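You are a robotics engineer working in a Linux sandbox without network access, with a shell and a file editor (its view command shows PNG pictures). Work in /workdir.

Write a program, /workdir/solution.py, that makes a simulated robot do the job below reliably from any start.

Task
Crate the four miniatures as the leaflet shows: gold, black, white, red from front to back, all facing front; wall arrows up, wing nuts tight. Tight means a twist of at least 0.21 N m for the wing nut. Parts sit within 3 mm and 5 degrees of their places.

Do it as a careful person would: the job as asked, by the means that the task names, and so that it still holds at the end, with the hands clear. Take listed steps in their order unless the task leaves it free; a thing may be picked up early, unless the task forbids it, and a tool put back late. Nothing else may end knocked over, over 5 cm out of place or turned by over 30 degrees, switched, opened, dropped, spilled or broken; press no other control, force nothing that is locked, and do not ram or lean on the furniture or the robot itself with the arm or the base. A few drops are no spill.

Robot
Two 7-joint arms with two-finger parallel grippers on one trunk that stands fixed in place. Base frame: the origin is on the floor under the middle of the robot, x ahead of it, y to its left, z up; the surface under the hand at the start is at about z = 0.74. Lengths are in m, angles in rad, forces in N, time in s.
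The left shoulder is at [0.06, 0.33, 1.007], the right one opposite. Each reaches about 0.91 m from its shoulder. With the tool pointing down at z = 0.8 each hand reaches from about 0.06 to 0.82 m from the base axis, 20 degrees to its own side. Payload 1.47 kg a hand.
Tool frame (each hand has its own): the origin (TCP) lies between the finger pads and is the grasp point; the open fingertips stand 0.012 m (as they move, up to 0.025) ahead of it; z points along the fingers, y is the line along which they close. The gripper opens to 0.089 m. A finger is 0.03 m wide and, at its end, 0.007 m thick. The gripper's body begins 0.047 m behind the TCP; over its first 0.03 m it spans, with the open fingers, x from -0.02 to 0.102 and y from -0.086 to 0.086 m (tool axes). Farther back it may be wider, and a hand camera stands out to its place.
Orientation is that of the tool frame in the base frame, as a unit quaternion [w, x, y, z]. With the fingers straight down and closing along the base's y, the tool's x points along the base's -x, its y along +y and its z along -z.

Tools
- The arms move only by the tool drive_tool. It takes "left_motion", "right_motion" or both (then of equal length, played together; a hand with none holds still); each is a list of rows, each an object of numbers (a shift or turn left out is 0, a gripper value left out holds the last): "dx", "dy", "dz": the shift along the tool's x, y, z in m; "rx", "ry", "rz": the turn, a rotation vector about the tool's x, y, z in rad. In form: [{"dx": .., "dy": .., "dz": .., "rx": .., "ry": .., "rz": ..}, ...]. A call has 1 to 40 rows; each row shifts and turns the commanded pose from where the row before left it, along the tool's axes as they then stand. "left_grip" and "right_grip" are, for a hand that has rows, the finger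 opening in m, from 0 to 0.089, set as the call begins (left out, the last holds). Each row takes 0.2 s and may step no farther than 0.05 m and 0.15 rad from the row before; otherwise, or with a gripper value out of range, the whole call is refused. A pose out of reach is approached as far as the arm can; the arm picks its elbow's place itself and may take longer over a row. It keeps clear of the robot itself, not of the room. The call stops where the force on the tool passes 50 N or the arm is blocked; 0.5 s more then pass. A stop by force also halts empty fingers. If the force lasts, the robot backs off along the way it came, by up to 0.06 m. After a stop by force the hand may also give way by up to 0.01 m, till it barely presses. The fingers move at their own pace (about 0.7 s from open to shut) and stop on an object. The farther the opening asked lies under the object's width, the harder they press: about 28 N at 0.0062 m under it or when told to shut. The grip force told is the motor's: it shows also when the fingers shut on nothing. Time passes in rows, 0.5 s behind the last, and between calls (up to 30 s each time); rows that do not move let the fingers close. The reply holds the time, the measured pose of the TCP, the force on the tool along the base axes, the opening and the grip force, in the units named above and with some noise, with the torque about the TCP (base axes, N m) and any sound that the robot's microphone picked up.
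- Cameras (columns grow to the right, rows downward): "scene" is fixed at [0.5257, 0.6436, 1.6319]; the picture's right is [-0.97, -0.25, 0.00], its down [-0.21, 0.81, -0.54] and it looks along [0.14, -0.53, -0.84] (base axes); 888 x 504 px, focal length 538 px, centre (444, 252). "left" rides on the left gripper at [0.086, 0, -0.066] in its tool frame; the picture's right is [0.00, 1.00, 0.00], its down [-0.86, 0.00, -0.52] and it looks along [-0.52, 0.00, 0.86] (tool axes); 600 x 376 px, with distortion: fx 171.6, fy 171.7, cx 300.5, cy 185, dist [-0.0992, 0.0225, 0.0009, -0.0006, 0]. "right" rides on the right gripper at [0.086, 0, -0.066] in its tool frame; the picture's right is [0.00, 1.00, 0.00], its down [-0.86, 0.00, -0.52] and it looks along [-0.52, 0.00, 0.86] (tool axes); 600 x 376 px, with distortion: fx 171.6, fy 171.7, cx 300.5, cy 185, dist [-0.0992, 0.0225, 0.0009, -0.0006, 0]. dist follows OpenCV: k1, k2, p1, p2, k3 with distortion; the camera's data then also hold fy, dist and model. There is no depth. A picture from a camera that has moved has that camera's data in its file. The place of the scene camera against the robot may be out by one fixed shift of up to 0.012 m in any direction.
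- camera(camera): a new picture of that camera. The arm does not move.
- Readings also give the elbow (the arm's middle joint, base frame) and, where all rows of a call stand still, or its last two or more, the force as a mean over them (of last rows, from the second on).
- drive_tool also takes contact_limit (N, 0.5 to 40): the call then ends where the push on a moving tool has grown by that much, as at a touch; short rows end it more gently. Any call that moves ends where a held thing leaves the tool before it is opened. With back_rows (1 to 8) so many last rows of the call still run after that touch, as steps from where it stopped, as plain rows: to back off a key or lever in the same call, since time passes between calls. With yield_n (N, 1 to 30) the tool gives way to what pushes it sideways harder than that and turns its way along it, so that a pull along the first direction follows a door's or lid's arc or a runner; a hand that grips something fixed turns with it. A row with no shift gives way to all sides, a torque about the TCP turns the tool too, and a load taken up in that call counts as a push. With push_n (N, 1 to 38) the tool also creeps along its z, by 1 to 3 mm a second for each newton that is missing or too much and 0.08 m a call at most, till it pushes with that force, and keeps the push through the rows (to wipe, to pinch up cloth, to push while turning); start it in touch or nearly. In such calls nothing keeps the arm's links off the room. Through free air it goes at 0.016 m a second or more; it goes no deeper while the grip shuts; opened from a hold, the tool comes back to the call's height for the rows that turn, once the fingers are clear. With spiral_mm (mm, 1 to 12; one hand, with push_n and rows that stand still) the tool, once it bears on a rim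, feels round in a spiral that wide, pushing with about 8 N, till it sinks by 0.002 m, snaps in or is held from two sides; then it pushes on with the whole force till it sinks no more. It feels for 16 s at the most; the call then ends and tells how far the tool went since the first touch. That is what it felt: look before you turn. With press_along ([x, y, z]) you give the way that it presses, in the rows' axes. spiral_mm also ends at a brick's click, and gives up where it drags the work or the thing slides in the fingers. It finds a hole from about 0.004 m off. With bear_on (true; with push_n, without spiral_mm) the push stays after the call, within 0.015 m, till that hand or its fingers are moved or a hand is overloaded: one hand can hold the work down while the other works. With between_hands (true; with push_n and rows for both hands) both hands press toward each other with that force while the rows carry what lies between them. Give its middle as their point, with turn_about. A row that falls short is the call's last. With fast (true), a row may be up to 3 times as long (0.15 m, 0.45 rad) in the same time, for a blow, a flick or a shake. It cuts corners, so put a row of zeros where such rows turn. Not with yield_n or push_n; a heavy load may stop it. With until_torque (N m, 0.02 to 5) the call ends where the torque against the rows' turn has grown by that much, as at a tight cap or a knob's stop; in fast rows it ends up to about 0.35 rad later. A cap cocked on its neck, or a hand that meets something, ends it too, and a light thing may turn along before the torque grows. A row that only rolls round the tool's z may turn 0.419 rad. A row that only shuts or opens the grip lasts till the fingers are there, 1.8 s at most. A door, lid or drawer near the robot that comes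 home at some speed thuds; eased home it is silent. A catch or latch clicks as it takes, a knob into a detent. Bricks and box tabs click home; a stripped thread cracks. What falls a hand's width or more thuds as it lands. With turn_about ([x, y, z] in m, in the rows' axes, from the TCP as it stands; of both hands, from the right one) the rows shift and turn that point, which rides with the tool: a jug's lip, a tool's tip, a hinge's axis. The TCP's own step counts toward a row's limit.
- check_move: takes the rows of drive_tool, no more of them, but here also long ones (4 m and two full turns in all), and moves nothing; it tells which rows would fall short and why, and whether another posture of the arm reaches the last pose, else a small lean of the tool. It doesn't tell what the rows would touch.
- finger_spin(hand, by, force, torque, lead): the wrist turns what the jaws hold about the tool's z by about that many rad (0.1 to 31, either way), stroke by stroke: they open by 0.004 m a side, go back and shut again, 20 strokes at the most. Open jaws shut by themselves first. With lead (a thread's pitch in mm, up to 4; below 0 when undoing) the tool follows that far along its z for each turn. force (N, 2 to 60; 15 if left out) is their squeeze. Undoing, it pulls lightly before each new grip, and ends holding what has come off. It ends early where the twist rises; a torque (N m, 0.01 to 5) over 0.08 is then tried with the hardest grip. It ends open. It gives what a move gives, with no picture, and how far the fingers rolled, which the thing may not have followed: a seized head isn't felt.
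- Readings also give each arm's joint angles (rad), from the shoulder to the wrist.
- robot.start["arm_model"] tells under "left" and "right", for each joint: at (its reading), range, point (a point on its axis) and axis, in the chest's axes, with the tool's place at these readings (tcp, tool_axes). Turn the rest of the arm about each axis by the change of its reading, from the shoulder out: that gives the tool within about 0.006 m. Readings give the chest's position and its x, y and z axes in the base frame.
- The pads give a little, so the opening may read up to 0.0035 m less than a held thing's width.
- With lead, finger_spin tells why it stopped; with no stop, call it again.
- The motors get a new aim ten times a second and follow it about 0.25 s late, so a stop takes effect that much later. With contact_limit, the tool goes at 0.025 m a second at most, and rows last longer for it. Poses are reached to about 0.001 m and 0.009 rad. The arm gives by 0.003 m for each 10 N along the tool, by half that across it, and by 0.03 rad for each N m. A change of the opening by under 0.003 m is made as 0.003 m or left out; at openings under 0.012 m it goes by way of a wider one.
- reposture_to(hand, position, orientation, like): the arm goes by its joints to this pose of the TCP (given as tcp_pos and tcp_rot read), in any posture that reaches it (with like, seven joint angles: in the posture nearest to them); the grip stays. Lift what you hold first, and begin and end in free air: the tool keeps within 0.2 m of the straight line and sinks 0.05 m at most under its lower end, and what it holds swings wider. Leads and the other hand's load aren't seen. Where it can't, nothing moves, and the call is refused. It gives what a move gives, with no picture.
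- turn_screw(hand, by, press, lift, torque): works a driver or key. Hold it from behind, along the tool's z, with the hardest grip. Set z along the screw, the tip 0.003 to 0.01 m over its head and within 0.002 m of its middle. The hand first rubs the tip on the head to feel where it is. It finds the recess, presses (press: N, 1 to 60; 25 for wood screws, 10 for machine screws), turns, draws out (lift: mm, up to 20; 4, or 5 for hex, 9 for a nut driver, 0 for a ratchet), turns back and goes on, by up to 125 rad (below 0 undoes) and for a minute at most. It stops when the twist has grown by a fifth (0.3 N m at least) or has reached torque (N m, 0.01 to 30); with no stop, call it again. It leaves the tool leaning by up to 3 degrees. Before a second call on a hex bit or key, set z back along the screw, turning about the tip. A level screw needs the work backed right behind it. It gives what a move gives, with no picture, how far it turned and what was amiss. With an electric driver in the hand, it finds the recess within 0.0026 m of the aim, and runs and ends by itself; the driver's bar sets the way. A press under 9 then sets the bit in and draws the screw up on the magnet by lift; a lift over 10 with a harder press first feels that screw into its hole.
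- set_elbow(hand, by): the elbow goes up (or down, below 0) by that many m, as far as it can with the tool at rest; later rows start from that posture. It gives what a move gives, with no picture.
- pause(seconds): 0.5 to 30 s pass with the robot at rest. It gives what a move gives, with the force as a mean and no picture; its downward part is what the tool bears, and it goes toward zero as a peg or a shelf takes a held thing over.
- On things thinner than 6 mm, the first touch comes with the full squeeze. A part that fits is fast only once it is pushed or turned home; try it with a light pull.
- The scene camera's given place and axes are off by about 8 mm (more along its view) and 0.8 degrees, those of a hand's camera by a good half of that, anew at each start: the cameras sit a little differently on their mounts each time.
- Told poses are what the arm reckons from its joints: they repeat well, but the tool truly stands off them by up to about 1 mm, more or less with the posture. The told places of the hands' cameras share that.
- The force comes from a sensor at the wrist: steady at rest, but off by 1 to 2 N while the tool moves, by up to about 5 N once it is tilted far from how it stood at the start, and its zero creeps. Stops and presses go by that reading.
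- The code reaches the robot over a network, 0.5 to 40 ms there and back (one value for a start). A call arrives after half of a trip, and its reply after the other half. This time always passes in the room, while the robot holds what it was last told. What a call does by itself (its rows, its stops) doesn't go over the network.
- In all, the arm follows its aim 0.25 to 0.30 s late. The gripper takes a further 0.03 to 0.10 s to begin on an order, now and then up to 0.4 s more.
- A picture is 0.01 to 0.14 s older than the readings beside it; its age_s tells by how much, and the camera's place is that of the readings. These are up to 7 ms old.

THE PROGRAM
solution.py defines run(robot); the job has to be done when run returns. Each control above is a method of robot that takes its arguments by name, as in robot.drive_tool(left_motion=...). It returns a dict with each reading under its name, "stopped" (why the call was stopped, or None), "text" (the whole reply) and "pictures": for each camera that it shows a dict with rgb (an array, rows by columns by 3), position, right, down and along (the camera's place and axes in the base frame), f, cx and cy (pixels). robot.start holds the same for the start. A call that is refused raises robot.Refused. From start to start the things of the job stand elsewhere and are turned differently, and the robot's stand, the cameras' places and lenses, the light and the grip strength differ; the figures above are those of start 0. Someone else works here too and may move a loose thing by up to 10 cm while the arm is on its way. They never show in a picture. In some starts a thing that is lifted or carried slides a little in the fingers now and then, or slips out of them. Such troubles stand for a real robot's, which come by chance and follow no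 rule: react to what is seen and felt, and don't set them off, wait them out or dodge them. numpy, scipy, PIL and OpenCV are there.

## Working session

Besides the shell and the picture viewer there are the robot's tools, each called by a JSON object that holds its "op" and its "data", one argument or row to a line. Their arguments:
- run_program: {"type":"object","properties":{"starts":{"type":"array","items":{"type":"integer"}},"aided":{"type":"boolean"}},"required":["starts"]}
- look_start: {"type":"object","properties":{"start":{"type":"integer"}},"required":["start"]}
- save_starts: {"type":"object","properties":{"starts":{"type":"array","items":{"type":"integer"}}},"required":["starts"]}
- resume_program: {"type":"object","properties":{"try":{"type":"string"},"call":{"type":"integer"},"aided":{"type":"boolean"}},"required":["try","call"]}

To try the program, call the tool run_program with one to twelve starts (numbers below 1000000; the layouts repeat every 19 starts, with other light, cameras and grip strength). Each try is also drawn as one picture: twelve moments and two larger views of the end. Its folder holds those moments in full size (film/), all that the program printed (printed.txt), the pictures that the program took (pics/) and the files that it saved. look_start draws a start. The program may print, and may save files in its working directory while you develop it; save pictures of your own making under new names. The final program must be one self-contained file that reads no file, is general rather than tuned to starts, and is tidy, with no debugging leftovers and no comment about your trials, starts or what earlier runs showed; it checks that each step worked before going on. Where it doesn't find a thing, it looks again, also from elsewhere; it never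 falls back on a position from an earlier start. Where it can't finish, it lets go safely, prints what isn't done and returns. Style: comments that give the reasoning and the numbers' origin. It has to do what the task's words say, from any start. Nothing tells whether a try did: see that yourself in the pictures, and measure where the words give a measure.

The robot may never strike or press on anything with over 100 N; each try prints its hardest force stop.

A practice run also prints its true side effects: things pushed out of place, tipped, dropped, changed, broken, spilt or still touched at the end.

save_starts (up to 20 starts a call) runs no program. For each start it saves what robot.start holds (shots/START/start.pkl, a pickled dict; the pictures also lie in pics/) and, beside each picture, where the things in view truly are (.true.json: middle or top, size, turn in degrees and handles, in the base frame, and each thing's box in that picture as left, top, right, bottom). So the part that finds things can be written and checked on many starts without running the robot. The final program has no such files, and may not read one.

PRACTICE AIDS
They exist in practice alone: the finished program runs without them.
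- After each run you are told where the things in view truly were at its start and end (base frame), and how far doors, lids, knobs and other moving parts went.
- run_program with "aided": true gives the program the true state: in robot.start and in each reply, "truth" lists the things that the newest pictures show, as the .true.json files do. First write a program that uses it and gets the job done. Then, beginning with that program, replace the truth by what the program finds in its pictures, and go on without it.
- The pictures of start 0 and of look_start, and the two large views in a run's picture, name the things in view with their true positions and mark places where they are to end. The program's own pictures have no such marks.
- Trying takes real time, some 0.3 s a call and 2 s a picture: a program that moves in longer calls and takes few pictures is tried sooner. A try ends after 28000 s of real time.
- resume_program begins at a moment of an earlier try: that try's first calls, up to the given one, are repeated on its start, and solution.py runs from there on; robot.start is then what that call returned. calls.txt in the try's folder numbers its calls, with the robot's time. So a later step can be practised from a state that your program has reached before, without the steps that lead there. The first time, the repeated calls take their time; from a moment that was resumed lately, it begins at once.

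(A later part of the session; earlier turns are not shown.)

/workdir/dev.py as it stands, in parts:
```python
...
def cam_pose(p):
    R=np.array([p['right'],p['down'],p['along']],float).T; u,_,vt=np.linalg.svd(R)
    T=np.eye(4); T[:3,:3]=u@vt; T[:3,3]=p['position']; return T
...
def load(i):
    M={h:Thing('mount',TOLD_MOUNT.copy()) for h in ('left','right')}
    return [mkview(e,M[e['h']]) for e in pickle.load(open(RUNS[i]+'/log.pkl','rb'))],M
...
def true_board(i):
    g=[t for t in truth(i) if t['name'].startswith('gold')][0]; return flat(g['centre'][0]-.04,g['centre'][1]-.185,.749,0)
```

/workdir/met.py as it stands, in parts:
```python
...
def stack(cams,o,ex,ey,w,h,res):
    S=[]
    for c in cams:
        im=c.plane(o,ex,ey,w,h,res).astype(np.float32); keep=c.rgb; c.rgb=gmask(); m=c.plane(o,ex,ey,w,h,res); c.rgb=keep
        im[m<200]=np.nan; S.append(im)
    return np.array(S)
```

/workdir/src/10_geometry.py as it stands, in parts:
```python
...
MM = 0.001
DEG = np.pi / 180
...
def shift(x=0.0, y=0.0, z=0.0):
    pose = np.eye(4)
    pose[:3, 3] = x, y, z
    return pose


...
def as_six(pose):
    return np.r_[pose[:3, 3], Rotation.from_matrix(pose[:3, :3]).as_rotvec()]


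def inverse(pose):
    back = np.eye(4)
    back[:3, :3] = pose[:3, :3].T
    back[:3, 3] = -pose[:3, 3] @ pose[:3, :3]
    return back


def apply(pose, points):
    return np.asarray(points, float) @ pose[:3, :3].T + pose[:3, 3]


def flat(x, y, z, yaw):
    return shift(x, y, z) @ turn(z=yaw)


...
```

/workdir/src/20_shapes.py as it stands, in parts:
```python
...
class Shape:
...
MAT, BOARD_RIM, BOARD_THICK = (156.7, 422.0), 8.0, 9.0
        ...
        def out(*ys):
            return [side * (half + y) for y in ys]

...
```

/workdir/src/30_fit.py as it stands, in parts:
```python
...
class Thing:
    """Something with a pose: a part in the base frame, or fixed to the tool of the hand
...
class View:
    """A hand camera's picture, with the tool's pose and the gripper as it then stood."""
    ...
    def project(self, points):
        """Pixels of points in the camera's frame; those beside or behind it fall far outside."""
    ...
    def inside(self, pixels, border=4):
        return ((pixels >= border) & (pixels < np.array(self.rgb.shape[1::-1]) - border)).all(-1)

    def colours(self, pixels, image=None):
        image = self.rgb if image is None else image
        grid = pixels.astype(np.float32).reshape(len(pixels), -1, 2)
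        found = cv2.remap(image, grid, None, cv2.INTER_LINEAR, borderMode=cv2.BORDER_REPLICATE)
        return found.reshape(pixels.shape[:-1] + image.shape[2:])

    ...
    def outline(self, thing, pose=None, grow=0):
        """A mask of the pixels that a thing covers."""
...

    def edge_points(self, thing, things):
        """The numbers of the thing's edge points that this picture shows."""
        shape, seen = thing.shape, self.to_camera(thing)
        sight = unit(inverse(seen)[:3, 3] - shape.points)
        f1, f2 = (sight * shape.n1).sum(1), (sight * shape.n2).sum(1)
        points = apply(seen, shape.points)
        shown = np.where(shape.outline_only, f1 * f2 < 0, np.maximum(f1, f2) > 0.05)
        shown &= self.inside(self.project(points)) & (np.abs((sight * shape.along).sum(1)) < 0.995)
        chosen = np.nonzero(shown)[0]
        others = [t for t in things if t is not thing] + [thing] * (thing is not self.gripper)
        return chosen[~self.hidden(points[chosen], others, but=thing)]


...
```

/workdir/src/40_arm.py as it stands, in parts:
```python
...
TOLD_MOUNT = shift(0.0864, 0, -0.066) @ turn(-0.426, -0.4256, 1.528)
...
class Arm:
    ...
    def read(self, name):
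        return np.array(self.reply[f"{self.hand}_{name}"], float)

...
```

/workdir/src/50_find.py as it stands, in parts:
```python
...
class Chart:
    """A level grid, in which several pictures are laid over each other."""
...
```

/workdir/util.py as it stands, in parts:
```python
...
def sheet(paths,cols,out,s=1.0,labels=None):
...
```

```bash
cd /workdir && cat src/50_find.py src/x8.py dev.py t7.py t8.py t9.py
```

```text
# ------------------------------------------------------------------ finding things

# A colour is told by three logarithms against the mat's colour in the same camera, which takes
# out light and colour cast: green, red over green, blue over green.  Middle and spread of each:
COLOURS = {
    "mat": ((-0.05, 0.0, 0.0), (0.35, 0.05, 0.05)),
    "bench": ((-0.05, 0.43, -0.24), (0.25, 0.06, 0.06)),
    "wood": ((0.38, 0.34, -0.17), (0.22, 0.06, 0.06)),
    "black comb": ((-0.6, 0.21, 0.18), (0.3, 0.06, 0.06)),
    "blue comb": ((0.15, -0.19, 0.42), (0.45, 0.08, 0.09)),
    "batten": ((-0.4, 0.46, -0.03), (0.3, 0.08, 0.08)),
    "paper": ((0.7, 0.22, 0.08), (0.25, 0.06, 0.08)),
    "gold": ((0.2, 0.45, -0.8), (0.5, 0.12, 0.25)),
    "red": ((-0.4, 1.0, 0.09), (0.5, 0.3, 0.1)),
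}


def features(rgb, mat):
    logs = np.log((rgb + 3) / (mat + 3)).astype(np.float32)
    return np.stack([logs[..., 1], logs[..., 0] - logs[..., 1], logs[..., 2] - logs[..., 1]], -1)


def likeness(view, *names):
    """For each pixel, how likely it has one of these colours rather than another."""
    if view.likely is None:
        seen = features(cv2.GaussianBlur(view.rgb, (0, 0), 0.7), view.mount.colour)
        scores = {name: np.exp(-0.5 * (((seen - np.float32(middle)) / np.float32(spread)) ** 2).sum(-1))
                  for name, (middle, spread) in COLOURS.items()}
        total = sum(scores.values()) + 0.003        # the rest is "none of them"
        view.likely = {name: score / total for name, score in scores.items()}
    return sum(view.likely[name] for name in names)


class Chart:
    """A level grid, in which several pictures are laid over each other."""

    def __init__(self, frame, xs, ys, cell):
        self.frame, self.cell = frame, cell
        self.xs, self.ys = np.arange(*xs, cell), np.arange(*ys, cell)

    def place(self, row, column, height=0.0, yaw=0.0):
        return self.frame @ flat(self.xs[row], self.ys[column], height, yaw)

    def draw(self, views, images, height, known=()):
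        """The images' mean at that height, and where any of them shows it.  Near views count
        most, and what the known things or the fingers cover is left out."""
        grid = np.stack(np.meshgrid(self.xs, self.ys, [height], indexing="ij"), -1)[:, :, 0]
        total, weights = 0.0, 1e-9
        for view, image in zip(views, images):
            points = apply(inverse(view.camera) @ self.frame, grid)
            pixels = view.project(points)
            covered = view.outline(view.gripper, grow=5)
            for thing in known:
                covered |= view.outline(thing, grow=1)
            weight = view.inside(pixels) * (1 - view.colours(pixels, covered.astype(np.float32)))
            weight = weight / np.linalg.norm(points, axis=-1) ** 3
            total, weights = total + weight * view.colours(pixels, image), weights + weight
        return (total / weights).astype(np.float32), (weights > 1).astype(np.float32)

    def rectangle(self, length, width, yaw):
        """Each cell's distance outside a rectangle in the middle of a small grid."""
        half = int(np.hypot(length, width) / 2 / self.cell) + 12
        x, y = np.mgrid[-half:half + 1, -half:half + 1] * self.cell
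        along, across = x * np.cos(yaw) + y * np.sin(yaw), y * np.cos(yaw) - x * np.sin(yaw)
        return np.maximum(np.abs(along) - length / 2, np.abs(across) - width / 2)

    def mean(self, values, shown, kernel, doubt=0.15):
        """The values' mean under the kernel; it shrinks where little of the kernel is shown."""
        kernel = (kernel / kernel.sum()).astype(np.float32)
        total, count = (cv2.filter2D(a, -1, kernel, borderType=cv2.BORDER_CONSTANT) for a in (values * shown, shown))
        return total / (count * (1 - doubt) + doubt)

    def peaks(self, scores, count, apart):
        """The best cells, as (score, row, column), each at least that far from the others."""
        scores, found = scores.copy(), []
        for _ in range(count):
            row, column = np.unravel_index(scores.argmax(), scores.shape)
            found.append((scores[row, column], row, column))
            cv2.circle(scores, (int(column), int(row)), int(apart / self.cell), -9, -1)
        return found

    def rectangles(self, inner, outer, shown, size, yaws, border=8 * MM):
        """For each cell the best score, and its yaw, of a rectangle that is inner within and outer round it."""
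        scores = []
        for yaw in yaws:
            outside = self.rectangle(*size, yaw)
            scores.append(self.mean(inner, shown, outside < 0)
                          + 0.6 * self.mean(outer, shown, (outside > self.cell) & (outside < self.cell + border)))
        return np.max(scores, axis=0) / 1.6, yaws[np.argmax(scores, axis=0)]


def find_board(views, height):
    """The green mat with wood round it.  Colour cast moves red over green by less than the
    0.4 that lies between the two, so this needs no reference colour."""
    chart = Chart(shift(z=height), (0.0, 1.1), (-0.9, 0.9), 5 * MM)
    redness = [np.log((v.rgb[..., 0] + 3) / (v.rgb[..., 1] + 3)) for v in views]
    green, shown = chart.draw(views, [np.float32(r < 0.06) for r in redness], 0)
    wood, _ = chart.draw(views, [np.float32(r > 0.15) for r in redness], 0)
    scores, yaws = chart.rectangles(green, wood, shown, 2 * MM * np.array(MAT), np.arange(-20, 21, 2) * DEG, 25 * MM)
    score, row, column = chart.peaks(scores, 1, 0)[0]
    return chart.place(row, column, 0, yaws[row, column]) if score > 0.45 else None


def mat_colour(views, board):
    spots = apply(board.pose, [(x * MM, y * MM, 0) for x in range(-150, 150, 10) for y in range(-410, 410, 10)])
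    seen = np.vstack([v.colours(p)[v.inside(p)] for v in views for p in [v.pixels(spots)]])
    return np.median(seen[(seen[:, 1] > 0.96 * seen[:, 0]) & (seen[:, 1] > seen[:, 2]) & (seen[:, 1] > 30)], axis=0)

import pickle,time,json,glob
def run(robot):
    A={h:Arm(robot,h) for h in ('left','right')}; LOG=[];OUT=[]
    def cam(x,y,z,yaw,lean):
        T=pointing_down((0,0,0),yaw*DEG,lean*DEG); return shift(*(np.array([x,y,z])-apply(T,TOLD_MOUNT[:3,3])))@T
    def go(h,T):
        a=A[h]; q=a.linkage.solve(T)
        if q is None: OUT.append(('unreach',h,T[:3,3])); return False
        B=a.linkage.bulges(q)
        if (B[:,1]-B[:,3]).min()<cy-.6+.012 or q[1]<-1.2: OUT.append(('wall',h,T[:3,3])); return False
        t=time.time(); t0=a.reply['time']; q0=a.angles; ok=a.swing(q)
        OUT.append((h,ok,np.round(T[:3,3],3),'span %.2f dq %.2f'%(abs(q-q0).max(),abs(a.angles-q).max()),'err %.1f'%(gap(T,a.pose)[0]*1e3),'t %.1f real %.1f'%(a.reply['time']-t0,time.time()-t))); return ok
    def snap(h,tag):
        v=A[h].look(); LOG.append(dict(tag=tag,h=h,rgb=v.rgb.astype(np.uint8),tool=v.tool,focal=v.focal,centre=v.centre,lens=v.lens,opening=A[h].opening))
    tr=[t for t in robot.start['truth'] if t['name'].startswith('gold')][0]; cx,cy=np.array(tr['centre'][:2])+(.018,-.185)
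    go('left',cam(.40,.42,1.14,60,20)); snap('left','first')
    go('right',cam(.45,-.22,1.12,0,25)); snap('right','first')
    for dx,dy,z,yaw,lean in ((-.09,-.42,1.02,0,8),(.03,-.40,1.02,20,25),(.03,-.2,1.02,30,20),(-.09,-.2,1.02,0,5)):
        if go('right',cam(cx+dx,cy+dy,z,yaw,lean)): snap('right','parts')
    for dx,dy,z,yaw,lean in ((-.15,0,1.07,0,25),(-.13,.06,1.07,110,15),(-.09,-.12,1.07,-70,10)):
        if go('right',cam(cx+dx,cy+dy,z,yaw,lean)): snap('right','crate')
    go('right',cam(.47,-.33,1.15,0,0))
    for dx,dy,z,yaw,lean in ((-.09,.12,1.07,70,10),(-.15,0.02,1.07,0,25),(-.09,-.06,1.07,-110,10)):
        if go('left',cam(cx+dx,cy+dy,z,yaw,lean)): snap('left','crate')
    for dx,dy,z,yaw,lean in ((-.12,.24,1.07,0,8),(-.02,.27,1.05,0,25)):
        if go('left',cam(cx+dx,cy+dy,z,yaw,lean)): snap('left','racks')
    if cx>.68 or cx<.5:
        go('left',pointing_down((.4,.1,1.15),-90*DEG,100*DEG)); snap('left','wall')
    pickle.dump(LOG,open('log.pkl','wb'))
    open('out.txt','w').write('\n'.join(' '.join(map(str,o)) for o in OUT))
import pickle,glob,os,sys,time,json
src=''.join(open(f).read() for f in sorted(glob.glob('/workdir/src/[1-9]*_*.py')))
exec(compile(src,'solution','exec'))
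from util import sheet
np.set_printoptions(precision=2,suppress=True,linewidth=170)
def cam_pose(p):
    R=np.array([p['right'],p['down'],p['along']],float).T; u,_,vt=np.linalg.svd(R)
    T=np.eye(4); T[:3,:3]=u@vt; T[:3,3]=p['position']; return T
def tcp_pose(l,h):
    q=l[h+'_tcp_rot']; T=np.eye(4); T[:3,:3]=Rotation.from_quat([*q[1:],q[0]]).as_matrix(); T[:3,3]=l[h+'_tcp_pos']; return T
def bgr(a): return cv2.cvtColor(np.clip(a,0,255).astype(np.uint8),cv2.COLOR_RGB2BGR)
def draw(view,targets,things,s=3,box=None,col=(0,255,255)):
    im=cv2.resize(bgr(view.rgb),None,fx=s,fy=s,interpolation=cv2.INTER_CUBIC)
    for t in targets:
        ch=view.edge_points(t,things); uv=(view.project(apply(view.to_camera(t),t.shape.points[ch]))+.5)*s-.5
        for u in uv: cv2.circle(im,(int(u[0]*16),int(u[1]*16)),int(9*max(1,s/3)),col,-1,cv2.LINE_AA,4)
    if box: im=im[int(box[1]*s):int(box[3]*s),int(box[0]*s):int(box[2]*s)]
    return im
def edge_report(views,thing,things,minn=25,reach=2):
    """per edge: 3D offset (mm) that best explains the residuals"""
    acc={}
    for v in views:
        t=v.gripper if thing is None else thing
        g=Edges(v,t,things,reach)
        if not len(g.points): continue
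        e,w,sl,_=g.misfit(1.2); own=sl@v.to_camera(t)[:3,:3]
        for k in np.unique(t.shape.edge[g.chosen]):
            m=t.shape.edge[g.chosen]==k; a=acc.setdefault(k,[np.zeros((3,3)),np.zeros(3),0,0])
            a[0]+=own[m].T@(own[m]*w[m,None]); a[1]+=own[m].T@(e[m]*w[m]); a[2]+=m.sum(); a[3]+=w[m].sum()
    out=[]
    for k,(H,b,n,w) in sorted(acc.items()):
        if n<minn: continue
        H=H+np.eye(3)*1e6; d=-np.linalg.solve(H,b); P=t.shape.points[t.shape.edge==k]
        out.append((P.mean(0)*1e3,t.shape.along[t.shape.edge==k][0],d*1e3,np.sqrt(np.diag(np.linalg.inv(H)))*1e3,n,w/n))
    return out
RUNS={int(d.split('start')[1])%19:d for d in sorted(glob.glob('/workdir/runs/009_*')+glob.glob('/workdir/runs/010_*')+glob.glob('/workdir/runs/011_*'))}
def mkview(e,mount):
    v=View(dict(rgb=e['rgb'],f=e['focal'][0],fy=e['focal'][1],cx=e['centre'][0]+.5,cy=e['centre'][1]+.5,dist=e['lens']),e['h'],mount,e['tool'],e['opening']); v.tag=e['tag']; return v
def load(i):
    M={h:Thing('mount',TOLD_MOUNT.copy()) for h in ('left','right')}
    return [mkview(e,M[e['h']]) for e in pickle.load(open(RUNS[i]+'/log.pkl','rb'))],M
def truth(i):
    T={}
    for f in glob.glob('/workdir/shots/%d/pics/*.true.json'%i):
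        for t in json.load(open(f))['things']: T[(t['name'],tuple(t['centre']))]=t
    return list(T.values())
def true_board(i):
    g=[t for t in truth(i) if t['name'].startswith('gold')][0]; return flat(g['centre'][0]-.04,g['centre'][1]-.185,.749,0)
from dev import *
def kind(n): return {'framed':'miniature','black foam':'black comb','blue foam':'blue comb','wall':'wall','batten':'batten','crate lid':'lid','nut':'nut'}[[k for k in ('framed','black foam','blue foam','wall','batten','crate lid','nut') if k in n][0]]
def true_things(i):
    things=[]
    for t in truth(i):
        k=kind(t['name'])
        yaw=np.radians(t['yaw'])+(np.pi/2 if t['size'][1]>t['size'][0] or k=='lid' else 0)
        th=Thing(k,flat(*t['centre'][:2],t['foot_top_z'][0],yaw)); th.name=t['name']; th.t=t; things.append(th)
    return things
if __name__=='__main__':
  CAL={}
  for i in sorted(RUNS):
    V,M=load(i); b=true_board(i); board=Thing('board',b.copy()); crate=Thing('crate',b@shift(.058,0,0))
    things=[t for t in true_things(i) if t.kind!='nut']+[board,crate]
    for m in M.values(): m.pose=m.pose
    VC=[v for v in V if v.tag in('crate','first')]
    t=time.time()
    free={crate:[.004,.004,.003,.002,.002,.02],board:[.004,.004,.003,.002,.002,.02],M['left']:[.005]*3+[.01]*3,M['right']:[.005]*3+[.01]*3}
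    fit(VC,[crate,board],free,things,(14,9,5,3))
    s=fit(VC,[crate,board]+[v.gripper for v in VC],free,things,(8,5,3,2))
    print(i,'crate',as_six(inverse(b)@crate.pose)*1000,'board',as_six(inverse(b)@board.pose)[:3]*1000,'%.2f %.2f %.2f'%(s[0][0],s[1][0],np.mean([x[0] for x in s[2:]])),*[as_six(inverse(TOLD_MOUNT)@m.pose)*1000 for m in M.values()],'%.1fs'%(time.time()-t))
    CAL[i]=({h:m.pose for h,m in M.items()},crate.pose,board.pose)
  pickle.dump(CAL,open('cal.pkl','wb'))
from t7 import *
CAL=pickle.load(open('cal.pkl','rb'))
def scene(i):
    V,M=load(i); mp,c,b=CAL[i]
    for h in M: M[h].pose=mp[h]
    return V,Thing('crate',c),Thing('board',b)
if __name__=='__main__':
  S={}
  for i in sorted(RUNS):
    V,crate,board=scene(i); things=true_things(i); solid=[t for t in things if t.kind!='nut']+[crate,board]
    for v in V:
        if v.tag=='wall': continue
        def samp(pose,P,th=None):
            Pc=apply(inverse(v.camera)@pose,P); uv=v.project(Pc); ok=v.inside(uv)&~v.hidden(Pc,solid)&(np.linalg.norm(Pc,axis=1)<.4)
            return v.colours(uv[ok]) if ok.sum()>3 else None
        G=lambda xs,ys,z:np.array([(x,y,z) for x in xs for y in ys])*MM
        m=samp(board.pose,G(np.arange(-150,150,10),np.arange(-410,410,10),1))
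        if m is None: continue
        m=np.median(m,0)
        def add(k,c):
            if c is None: return
            l=np.log((np.median(c,0)+3)/(m+3)); S.setdefault(k,[]).append([l[1],l[0]-l[1],l[2]-l[1]])
        add('table',samp(board.pose,G(np.arange(-150,150,10),np.arange(-560,-450,10),-8)))
        add('roomwall',samp(board.pose,G(np.arange(-150,150,10),np.arange(-700,-620,10),-8)))
        add('floor',samp(crate.pose,G(np.arange(-60,60,10),(-5,0,5),23)))
        for t in things:
            if t.t['tilt']>5: continue
            top=t.shape.corners[:,2].max()/MM+1
            if t.kind=='lid': add(t.kind,samp(t.pose,G(np.arange(-70,70,10),(-60,-40,40,60),6)))
            elif t.kind=='black comb': add(t.kind,samp(t.pose,G((-32,0,32),(-5,0,5),top)))
            elif t.kind in('blue comb','batten'): add(t.kind,samp(t.pose,G(np.arange(-50,50,10),(-3,0,3),top)))
            elif t.kind=='miniature': add(t.name,samp(t.pose,G(np.arange(-50,50,10),(-2,0,2),top)))
            elif t.kind=='wall': add(t.kind,samp(t.pose,G(np.arange(-50,50,10),(0,),top)))
  for k,a in S.items():
    a=np.array(a); print('%-24s'%k,len(a),*[np.percentile(a[:,j],[2,15,50,85,98]) for j in range(3)])
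from t8 import *
ims=[]
for i in range(19):
    s=pickle.load(open('shots/%d/start.pkl'%i,'rb'))
    V=[View(s['pictures'][h],h,Thing('m',TOLD_MOUNT),cam_pose(s['pictures'][h])@inverse(TOLD_MOUNT),.089) for h in ('left','right')]
    t=time.time(); b=find_board(V,.745); print(i,None if b is None else (as_six(inverse(true_board(i))@b)*1000)[[0,1,5]],'%.1f'%(time.time()-t),end='; ')
for i in (1,5,9):
    V,crate,board=scene(i); V=[v for v in V if v.tag!='wall']
    for h in ('left','right'):
        W=[v for v in V if v.hand==h]; W[0].mount.colour=mat_colour(W,board)
    known=[t for t in true_things(i) if t.kind in('miniature','wall')]+[crate]
    ch=Chart(board.pose,(-.3,.35),(-.65,.55),.002)
    t=time.time()
    rgb=np.stack([ch.draw(V,[v.rgb[...,k] for v in V],0,known)[0] for k in range(3)],-1)
    f=lambda n,z:ch.draw(V,[likeness(v,*n) for v in V],z,known)[0]
    a=np.stack([f(['batten'],.008),f(['wood'],.002),f(['blue comb'],.02)],-1)+f(['black comb'],.02)[...,None]*[.6,0,.6]+f(['paper'],-.009)[...,None]*.7
    bg=f(['mat','bench','wood'],0.003)
    print(time.time()-t)
    ims+=[bgr(rgb[::-1,::-1]),bgr(a[::-1,::-1]*255),bgr(np.dstack([1-bg[::-1,::-1]]*3)*255)]
sheet(ims,3,'v/a.png',1.0)
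```

View /workdir/start0/pics/000_scene.png

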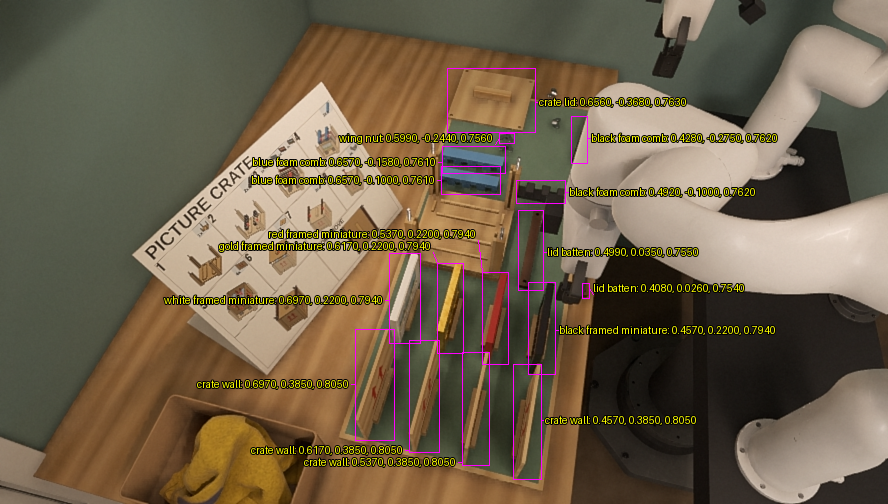

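```bash
cd /workdir && ls v runs | head -80; cat util.py; python -c "
import json
for t in json.load(open('shots/0/pics/000_scene.true.json'))['things']: print(t)
" 2>&1 | cut -c1-330; ls shots/0/pics
```

```text
runs:
002_start0
003_start3
004_start3
005_start3
006_start3
007_start3
008_start3
009_start0
009_start9
010_start20
010_start21
010_start24
010_start25
011_start22
011_start23
011_start26
011_start27
011_start29
011_start30
011_start32
011_start33
011_start34
011_start35
011_start36
011_start37

v:
a.png
a_left.png
a_right.png
b.png
c.png
d.png
import cv2, numpy as np
def crop(path, box, s, out):
    im=cv2.imread(path); x0,y0,x1,y1=box
    cv2.imwrite(out, cv2.resize(im[y0:y1,x0:x1],None,fx=s,fy=s,interpolation=cv2.INTER_CUBIC))
def sheet(paths,cols,out,s=1.0,labels=None):
    ims=[cv2.imread(p) if isinstance(p,str) else p for p in paths]
    h=max(i.shape[0] for i in ims); w=max(i.shape[1] for i in ims)
    rows=(len(ims)+cols-1)//cols
    S=np.zeros((rows*h,cols*w,3),np.uint8)
    for k,i in enumerate(ims):
        r,c=divmod(k,cols); i=i.copy()
        if labels: cv2.putText(i,str(labels[k]),(5,22),0,0.7,(0,255,255),2)
        S[r*h:r*h+i.shape[0],c*w:c*w+i.shape[1]]=i
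    cv2.imwrite(out,cv2.resize(S,None,fx=s,fy=s,interpolation=cv2.INTER_AREA if s<1 else cv2.INTER_CUBIC))
{'name': 'gold framed miniature', 'centre': [0.617, 0.22, 0.794], 'size': [0.132, 0.013, 0.09], 'yaw': -90.0, 'tilt': 0, 'foot_top_z': [0.749, 0.839], 'box': [437, 263, 463, 353]}
{'name': 'crate wall', 'centre': [0.697, 0.385, 0.805], 'size': [0.146, 0.005, 0.112], 'yaw': -90.0, 'tilt': 0, 'foot_top_z': [0.749, 0.861], 'box': [355, 329, 394, 440]}
{'name': 'black framed miniature', 'centre': [0.457, 0.22, 0.794], 'size': [0.132, 0.013, 0.09], 'yaw': -90.0, 'tilt': 0, 'foot_top_z': [0.749, 0.839], 'box': [528, 282, 555, 374]}
{'name': 'crate wall', 'centre': [0.617, 0.385, 0.805], 'size': [0.146, 0.005, 0.112], 'yaw': -90.0, 'tilt': 0, 'foot_top_z': [0.749, 0.861], 'box': [409, 340, 439, 452]}
{'name': 'white framed miniature', 'centre': [0.697, 0.22, 0.794], 'size': [0.132, 0.013, 0.09], 'yaw': -90.0, 'tilt': 0, 'foot_top_z': [0.749, 0.839], 'box': [389, 253, 420, 343]}
{'name': 'crate wall', 'centre': [0.537, 0.385, 0.805], 'size': [0.146, 0.005, 0.112], 'yaw': -90.0, 'tilt': 0, 'foot_top_z': [0.749, 0.861], 'box': [462, 352, 489, 465]}
{'name': 'red framed miniature', 'centre': [0.537, 0.22, 0.794], 'size': [0.132, 0.013, 0.09], 'yaw': -90.0, 'tilt': 0, 'foot_top_z': [0.749, 0.839], 'box': [482, 272, 508, 364]}
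{'name': 'crate wall', 'centre': [0.457, 0.385, 0.805], 'size': [0.146, 0.005, 0.112], 'yaw': -90.0, 'tilt': 0, 'foot_top_z': [0.749, 0.861], 'box': [513, 364, 541, 479]}
{'name': 'black foam comb', 'centre': [0.492, -0.1, 0.762], 'size': [0.026, 0.132, 0.026], 'yaw': -90.0, 'tilt': 0, 'foot_top_z': [0.749, 0.775], 'box': [516, 180, 565, 203]}
{'name': 'blue foam comb', 'centre': [0.657, -0.1, 0.761], 'size': [0.026, 0.132, 0.024], 'yaw': -90.0, 'tilt': 0, 'foot_top_z': [0.749, 0.773], 'box': [441, 166, 500, 194]}
{'name': 'lid batten', 'centre': [0.499, 0.035, 0.755], 'size': [0.018, 0.18, 0.012], 'yaw': 0.0, 'tilt': 0, 'foot_top_z': [0.749, 0.761], 'box': [518, 210, 543, 290]}
{'name': 'black foam comb', 'centre': [0.428, -0.275, 0.762], 'size': [0.026, 0.132, 0.026], 'yaw': -7.0, 'tilt': 0, 'foot_top_z': [0.749, 0.775], 'box': [571, 116, 587, 163]}
{'name': 'blue foam comb', 'centre': [0.657, -0.158, 0.761], 'size': [0.026, 0.132, 0.024], 'yaw': -90.0, 'tilt': 0, 'foot_top_z': [0.749, 0.773], 'box': [442, 146, 505, 173]}
{'name': 'lid batten', 'centre': [0.408, 0.026, 0.754], 'size': [0.018, 0.18, 0.012], 'yaw': 14.0, 'tilt': 16, 'foot_top_z': [0.74, 0.768], 'box': [582, 283, 589, 298]}
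{'name': 'crate lid', 'centre': [0.656, -0.368, 0.763], 'size': [0.178, 0.178, 0.028], 'yaw': 90.0, 'tilt': 0, 'foot_top_z': [0.749, 0.777], 'box': [447, 68, 535, 132]}
{'name': 'wing nut', 'centre': [0.599, -0.244, 0.756], 'size': [0.032, 0.014, 0.018], 'yaw': 169.0, 'tilt': 90, 'foot_top_z': [0.749, 0.763], 'box': [499, 133, 514, 143]}
000_left.json
000_left.png
000_left.true.json
000_right.json
000_right.png
000_right.true.json
000_scene.json
000_scene.png
000_scene.true.json
```

```bash
cd /workdir
ls runs/002_start0 runs/003_start3 runs/003_start3/pics runs/002_start0/pics | head -60; cat src/x1.py src/x2.py | head -40
```

```text
runs/002_start0:
calls.txt
film
film.png
pics
printed.txt
solution.py

runs/002_start0/pics:
000_left.json
000_left.png
000_right.json
000_right.png
000_scene.json
000_scene.png
002_right.json
002_right.png
004_left.json
004_left.png
007_left.json
007_left.png
009_left.json
009_left.png
011_left.json
011_left.png
014_left.json
014_left.png
016_right.json
016_right.png
017_scene.json
017_scene.png

runs/003_start3:
calls.txt
film
film.png
log.pkl
pics
printed.txt
solution.py

runs/003_start3/pics:
000_left.json
000_left.png
000_right.json
000_right.png
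000_scene.json
000_scene.png
003_left.json
003_left.png
006_left.json
006_left.png
008_left.json
008_left.png
010_left.json
010_left.png
014_left.json
014_left.png
016_left.json
016_left.png
def run(robot):
    print(os.getcwd(), os.listdir('.'), os.path.exists('/workdir/util.py'), [m for m in dir(robot) if not m.startswith('_')])
    b=B(robot)
    b.go('right',[0.5,-0.33,0.88],DOWN); print(b.last['text']); b.pic('right')
    b.go('left',[0.62,0.035,0.95],DOWN); b.pic('left')
    b.go('left',[0.72,0.12,1.08],Ry(-0.3)@DOWN); b.pic('left')
    b.go('left',[0.80,0.04,1.02],Ry(-0.45)@DOWN); b.pic('left')
    b.go('left',[0.78,0.17,1.02],Ry(-0.45)@DOWN); b.pic('left')
    b.go('left',[0.5,0.3,1.0],DOWN); b.pic('left')
    b.go('right',[0.6,-0.25,0.80],DOWN); b.pic('right')
    b.pic('scene')
def run(robot):
    b=B(robot); C=np.array([0.487,-0.015,0])
    goq(b,'right',[0.35,-0.42,1.05],T(-120))
    # leaflet close-ups
    for p,t in (([0.70,0.10,0.99],-25),([0.68,-0.0,0.99],-25),([0.65,0.06,0.93],-25),([0.64,-0.03,0.93],-25)):
        goq(b,'left',p,T(180,t)); snap(b,'left','leaf')
    goq(b,'left',[0.5,0,1.0],T(180))
    for yaw in (180,135,90,45,0,-45,-90):
        for r,z,t in ((0.0,0.96,0),(-0.06,0.94,0),(0.03,0.96,15)):
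            d=np.array([np.cos(np.radians(yaw)),np.sin(np.radians(yaw)),0])
            goq(b,'left',C+r*d+[0,0,z],T(yaw,t)); snap(b,'left','crate')
    dump()
```

```bash
cd /workdir && python -c "
from util import *
ims=[cv2.imread('runs/003_start3/pics/%s_left.png'%k) for k in ('008','010')]
ims+=[cv2.imread('runs/002_start0/pics/%s_left.png'%k) for k in ('009','011')]
sheet([i[0:300,100:500] for i in ims],2,'v/a.png',2.2)"
```

```text
(no output)
```

View /workdir/v/a.png

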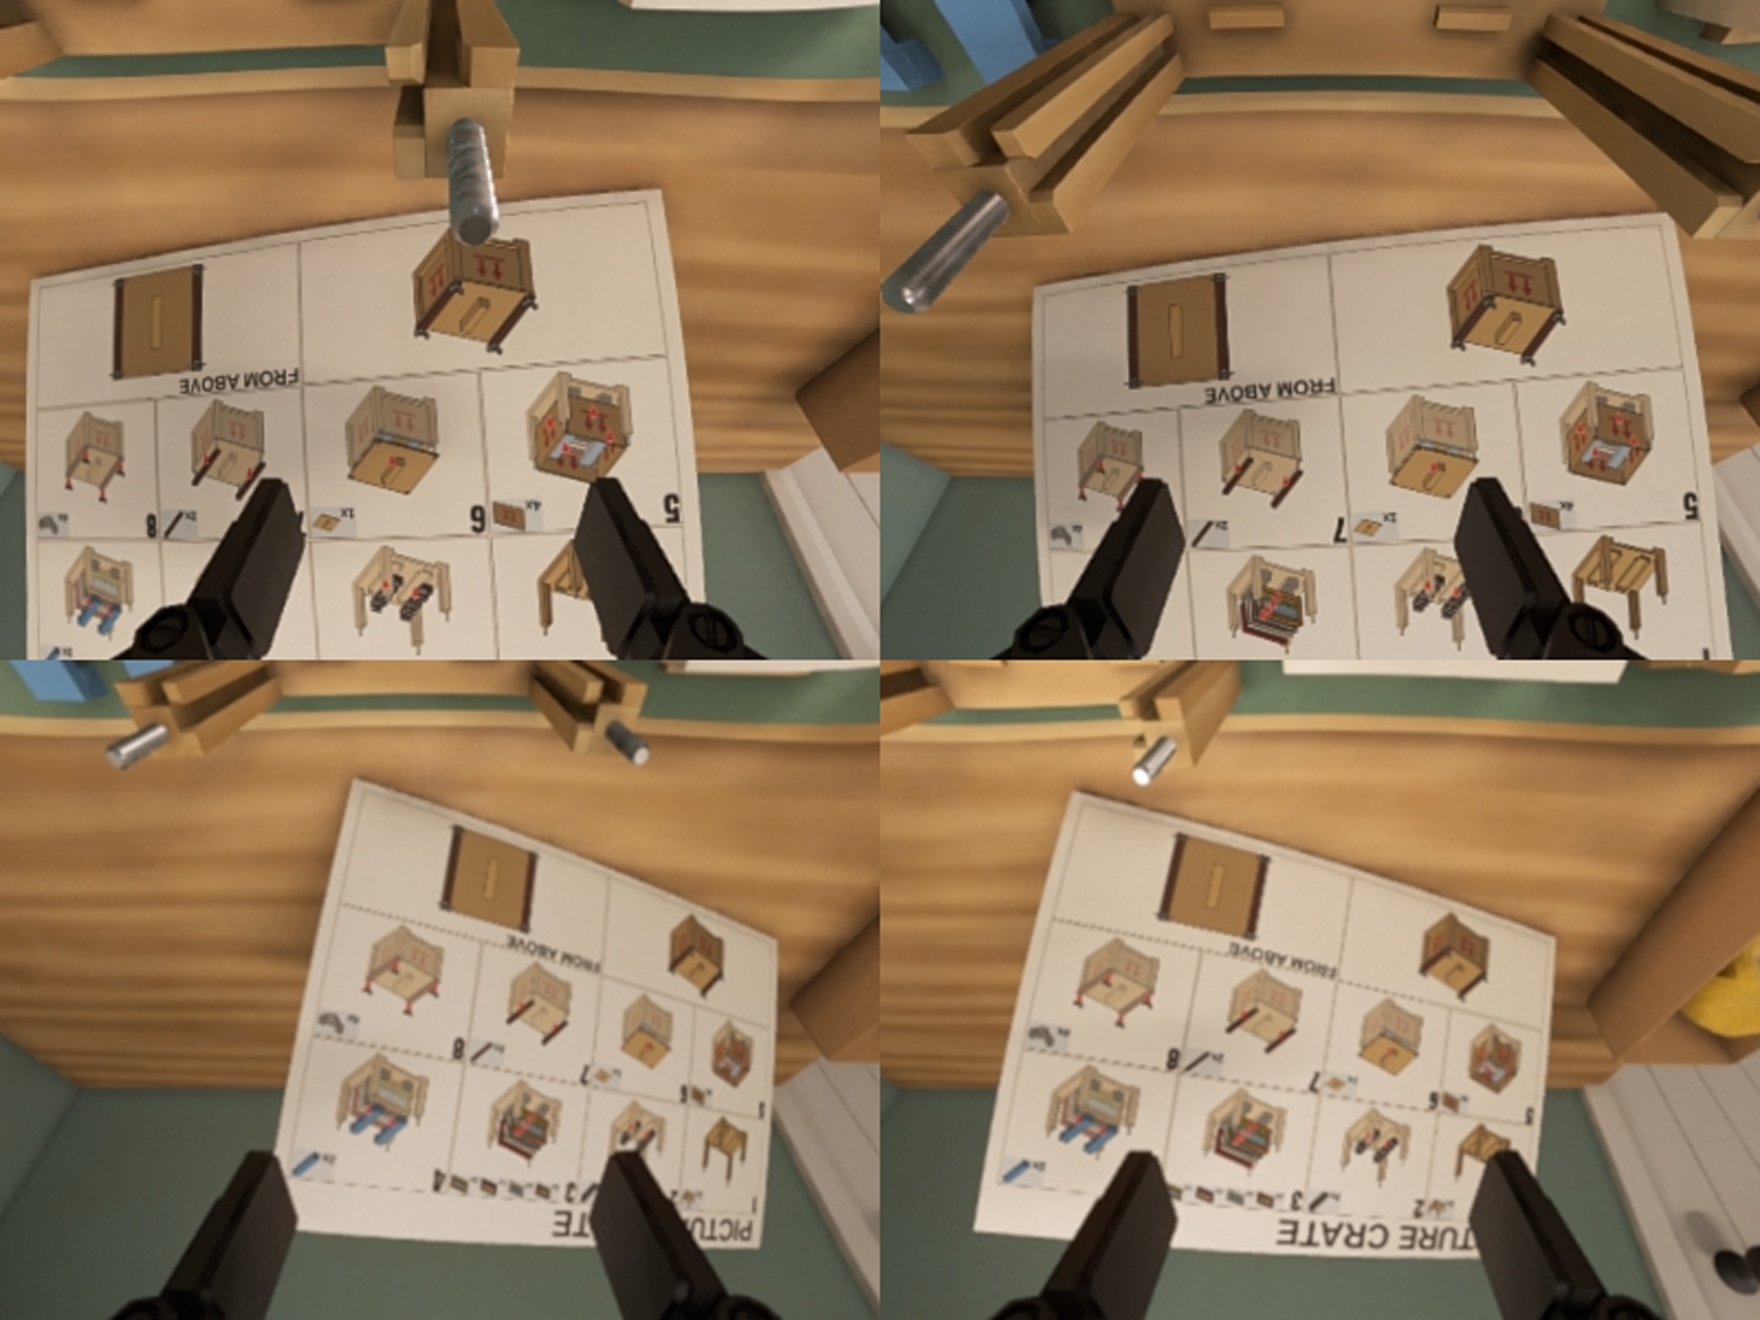

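```bash
cd /workdir && python -c "
from util import *
ims=[cv2.imread('runs/003_start3/pics/%s_left.png'%k)[::-1,::-1] for k in ('003','006')]
sheet([i[0:300,100:500] for i in ims],2,'v/a.png',2.4)"
```

```text
(no output)
```

View /workdir/v/a.png

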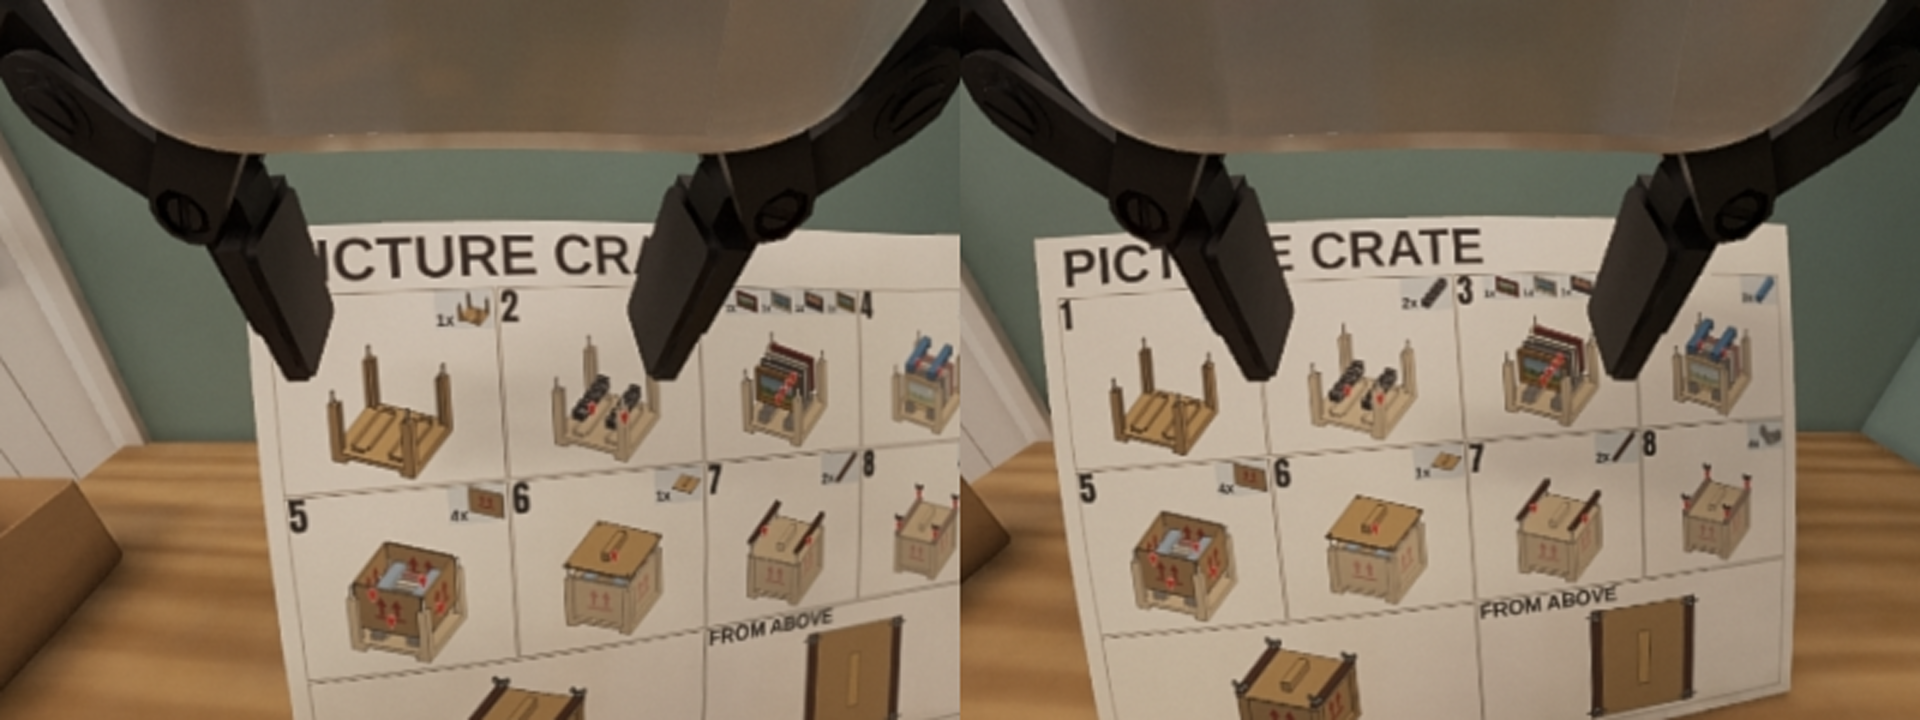

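```bash
cd /workdir && python - <<'E'
import re
s=open('src/50_find.py').read()
head=s[:s.index('class Chart:')]
body='''class Chart:
    """A level grid, in which several pictures are laid over each other.
    What the known things or the fingers cover is left out."""

    def __init__(self, frame, xs, ys, cell, views, known=()):
        self.frame, self.cell, self.views = frame, cell, views
        self.xs, self.ys = np.arange(*xs, cell), np.arange(*ys, cell)
        self.bare = [np.float32(~view.covered(known)) for view in views]

    def place(self, row, column, height=0.0, yaw=0.0):
        return self.frame @ flat(self.xs[row], self.ys[column], height, yaw)

    def draw(self, layers, height):
        """The mean of each view's layers at that height, near views counting most, and where any shows it."""
        grid = np.stack(np.meshgrid(self.xs, self.ys, [height], indexing="ij"), -1)[:, :, 0]
        total, weights = 0.0, 1e-9
        for view, bare in zip(self.views, self.bare):
            points = apply(inverse(view.camera) @ self.frame, grid)
            pixels = view.project(points)
            weight = view.inside(pixels) * view.colours(pixels, bare) / np.linalg.norm(points, axis=-1) ** 3
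            total = total + weight * np.array([view.colours(pixels, np.float32(a)) for a in layers(view)])
            weights = weights + weight
        return *np.float32(total / weights), np.float32(weights > 1)

    def mean(self, values, shown, kernel, doubt=0.15):
        """The values' mean under the kernel; it shrinks where little of the kernel is shown."""
        kernel = np.float32(kernel / kernel.sum())
        total, count = (cv2.filter2D(a, -1, kernel, borderType=cv2.BORDER_CONSTANT) for a in (values * shown, shown))
        return total / (count * (1 - doubt) + doubt)

    def rectangles(self, inner, outer, shown, size, yaws, border=8 * MM):
        """For each cell the best score, and its yaw, of a rectangle that is inner within and outer round it."""
        half = int((np.hypot(*size) / 2 + 1.5 * border) / self.cell) + 2
        x, y = np.mgrid[-half:half + 1, -half:half + 1] * self.cell
        scores = []
        for yaw in yaws:
            outside = np.maximum(np.abs(x * np.cos(yaw) + y * np.sin(yaw)) - size[0] / 2,
                                 np.abs(y * np.cos(yaw) - x * np.sin(yaw)) - size[1] / 2)
            scores.append(self.mean(inner, shown, outside < 0)
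                          * self.mean(outer, shown, (outside > self.cell) & (outside < self.cell + border)))
        return np.max(scores, axis=0), yaws[np.argmax(scores, axis=0)]

    def peaks(self, scores, count, apart):
        """The best cells, as (score, row, column), each at least that far from the others."""
        scores, found = scores.copy(), []
        for _ in range(count):
            row, column = np.unravel_index(scores.argmax(), scores.shape)
            found.append((scores[row, column], row, column))
            cv2.circle(scores, (int(column), int(row)), int(apart / self.cell), -9, -1)
        return found


def find_board(views, height):
    """The green mat with wood round it, somewhere ahead where both arms can work.  Colour cast moves
    red over green by less than the 0.4 that lies between the two, so this needs no reference colour."""
    def layers(view):
        redness = np.log((view.rgb[..., 0] + 3) / (view.rgb[..., 1] + 3))
        return redness < 0.06, redness > 0.15

    chart = Chart(shift(z=height), (0.05, 1.0), (-0.8, 0.8), 5 * MM, views)
    scores, yaws = chart.rectangles(*chart.draw(layers, 0), 2 * MM * np.array(MAT), np.arange(-20, 21, 2) * DEG, 20 * MM)
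    scores[:, np.abs(chart.ys) > 0.25] = 0
    score, row, column = chart.peaks(scores, 1, 0)[0]
    return score, chart.place(row, column, 0, yaws[row, column])


'''
tail=s[s.index('def mat_colour'):]
open('src/50_find.py','w').write(head+body+tail)
s=open('src/30_fit.py').read()
s=s.replace('''    def edge_points(self, thing, things):''','''    def covered(self, things):
        """A mask of the pixels that the gripper or one of the things covers."""
        return np.any([self.outline(self.gripper, grow=5)] + [self.outline(t, grow=1) for t in things], axis=0)

    def edge_points(self, thing, things):''')
open('src/30_fit.py','w').write(s)
E
cat > t9.py <<'E'
from t8 import *
for i in range(19):
    s=pickle.load(open('shots/%d/start.pkl'%i,'rb'))
    V=[View(s['pictures'][h],h,Thing('m',TOLD_MOUNT),cam_pose(s['pictures'][h])@inverse(TOLD_MOUNT),.089) for h in ('left','right')]
    t=time.time(); sc,b=find_board(V,.745); print(i,'%.2f'%sc,(as_six(inverse(true_board(i))@b)*1000)[[0,1,5]],'%.1f'%(time.time()-t),s['left_tcp_pos'],s['right_tcp_pos'],end=' | ')
    if i in RUNS:
        W=[v for v in load(i)[0] if v.tag=='first']; sc,b=find_board(V+W,.745); print(len(W),'%.2f'%sc,(as_six(inverse(true_board(i))@b)*1000)[[0,1,5]],end='')
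    print()
E
python t9.py
```

```text
0 0.43 [-12.     5.    69.81] 0.4 [0.4472, 0.2277, 1.017] [0.3629, -0.1473, 1.0999] | 2 0.45 [3. 0. 0.]
1 0.50 [ 3. -5.  0.] 0.4 [0.5794, 0.3092, 1.0135] [0.3585, -0.1569, 1.0917] | 2 0.51 [3. 0. 0.]
2 0.48 [-2.  0.  0.] 0.4 [0.3664, 0.139, 1.1143] [0.3391, -0.1955, 1.1155] | 2 0.51 [-2.  0.  0.]
3 0.45 [3. 0. 0.] 0.4 [0.4512, 0.1023, 1.0129] [0.4133, -0.2913, 1.0445] | 2 0.46 [3. 0. 0.]
4 0.44 [3. 5. 0.] 0.4 [0.3675, 0.135, 1.0768] [0.4374, -0.1523, 1.0463] | 2 0.45 [-2. -5.  0.]
5 0.44 [ -2. -10.   0.] 0.4 [0.4218, 0.1893, 1.05] [0.3778, -0.1016, 1.1133] | 2 0.46 [ 3. -5.  0.]
6 0.41 [ -2.   -30.    34.91] 0.4 [0.4262, 0.1809, 1.0677] [0.3792, -0.1009, 1.0799] | 2 0.47 [-7.  5.  0.]
7 0.42 [-22.     0.    69.81] 0.4 [0.3662, 0.1384, 1.0786] [0.3537, -0.1666, 1.1176] | 2 0.45 [-2.  0.  0.]
8 0.51 [3. 0. 0.] 0.4 [0.4411, 0.1407, 1.0629] [0.4309, -0.1694, 1.0532] | 2 0.52 [3. 0. 0.]
9 0.50 [ -2. -55.   0.] 0.4 [0.4214, 0.1913, 1.0201] [0.3386, -0.1957, 1.1151] | 2 0.49 [ -2. -60.   0.]
10 0.48 [3. 5. 0.] 0.4 [0.409, 0.2165, 1.0299] [0.3725, -0.1219, 1.0936] | 2 0.50 [-2.  5.  0.]
11 0.43 [ -2. -85.   0.] 0.4 [0.4319, 0.1667, 1.0334] [0.3699, -0.1284, 1.1045] | 2 0.46 [-2.  5.  0.]
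12 0.40 [ 3. -5.  0.] 0.4 [0.4303, 0.172, 1.0695] [0.392, -0.2457, 1.082] | 
13 0.48 [ -2.   -35.    34.91] 0.4 [0.3573, 0.1601, 1.1132] [0.4277, -0.1768, 1.031] | 2 0.52 [-2.  0.  0.]
14 0.44 [-2.  5.  0.] 0.4 [0.3726, 0.1201, 1.1189] [0.36, -0.1533, 1.0955] | 2 0.49 [-2.  5.  0.]
15 0.43 [ 3. -5.  0.] 0.4 [0.3578, 0.1593, 1.1128] [0.3787, -0.0998, 1.1094] | 2 0.47 [ 3. -5.  0.]
16 0.36 [-12.   -35.    69.81] 0.4 [0.4331, 0.2534, 1.0306] [0.4251, -0.1831, 1.0651] | 2 0.38 [-12.     0.    34.91]
17 0.46 [ 8. -5.  0.] 0.4 [0.4307, 0.1697, 1.0311] [0.3581, -0.1575, 1.1055] | 2 0.48 [ 3. -5.  0.]
18 0.46 [3. 0. 0.] 0.4 [0.4031, 0.2276, 1.0969] [0.3709, -0.1259, 1.1134] | 2 0.47 [3. 0. 0.]
```

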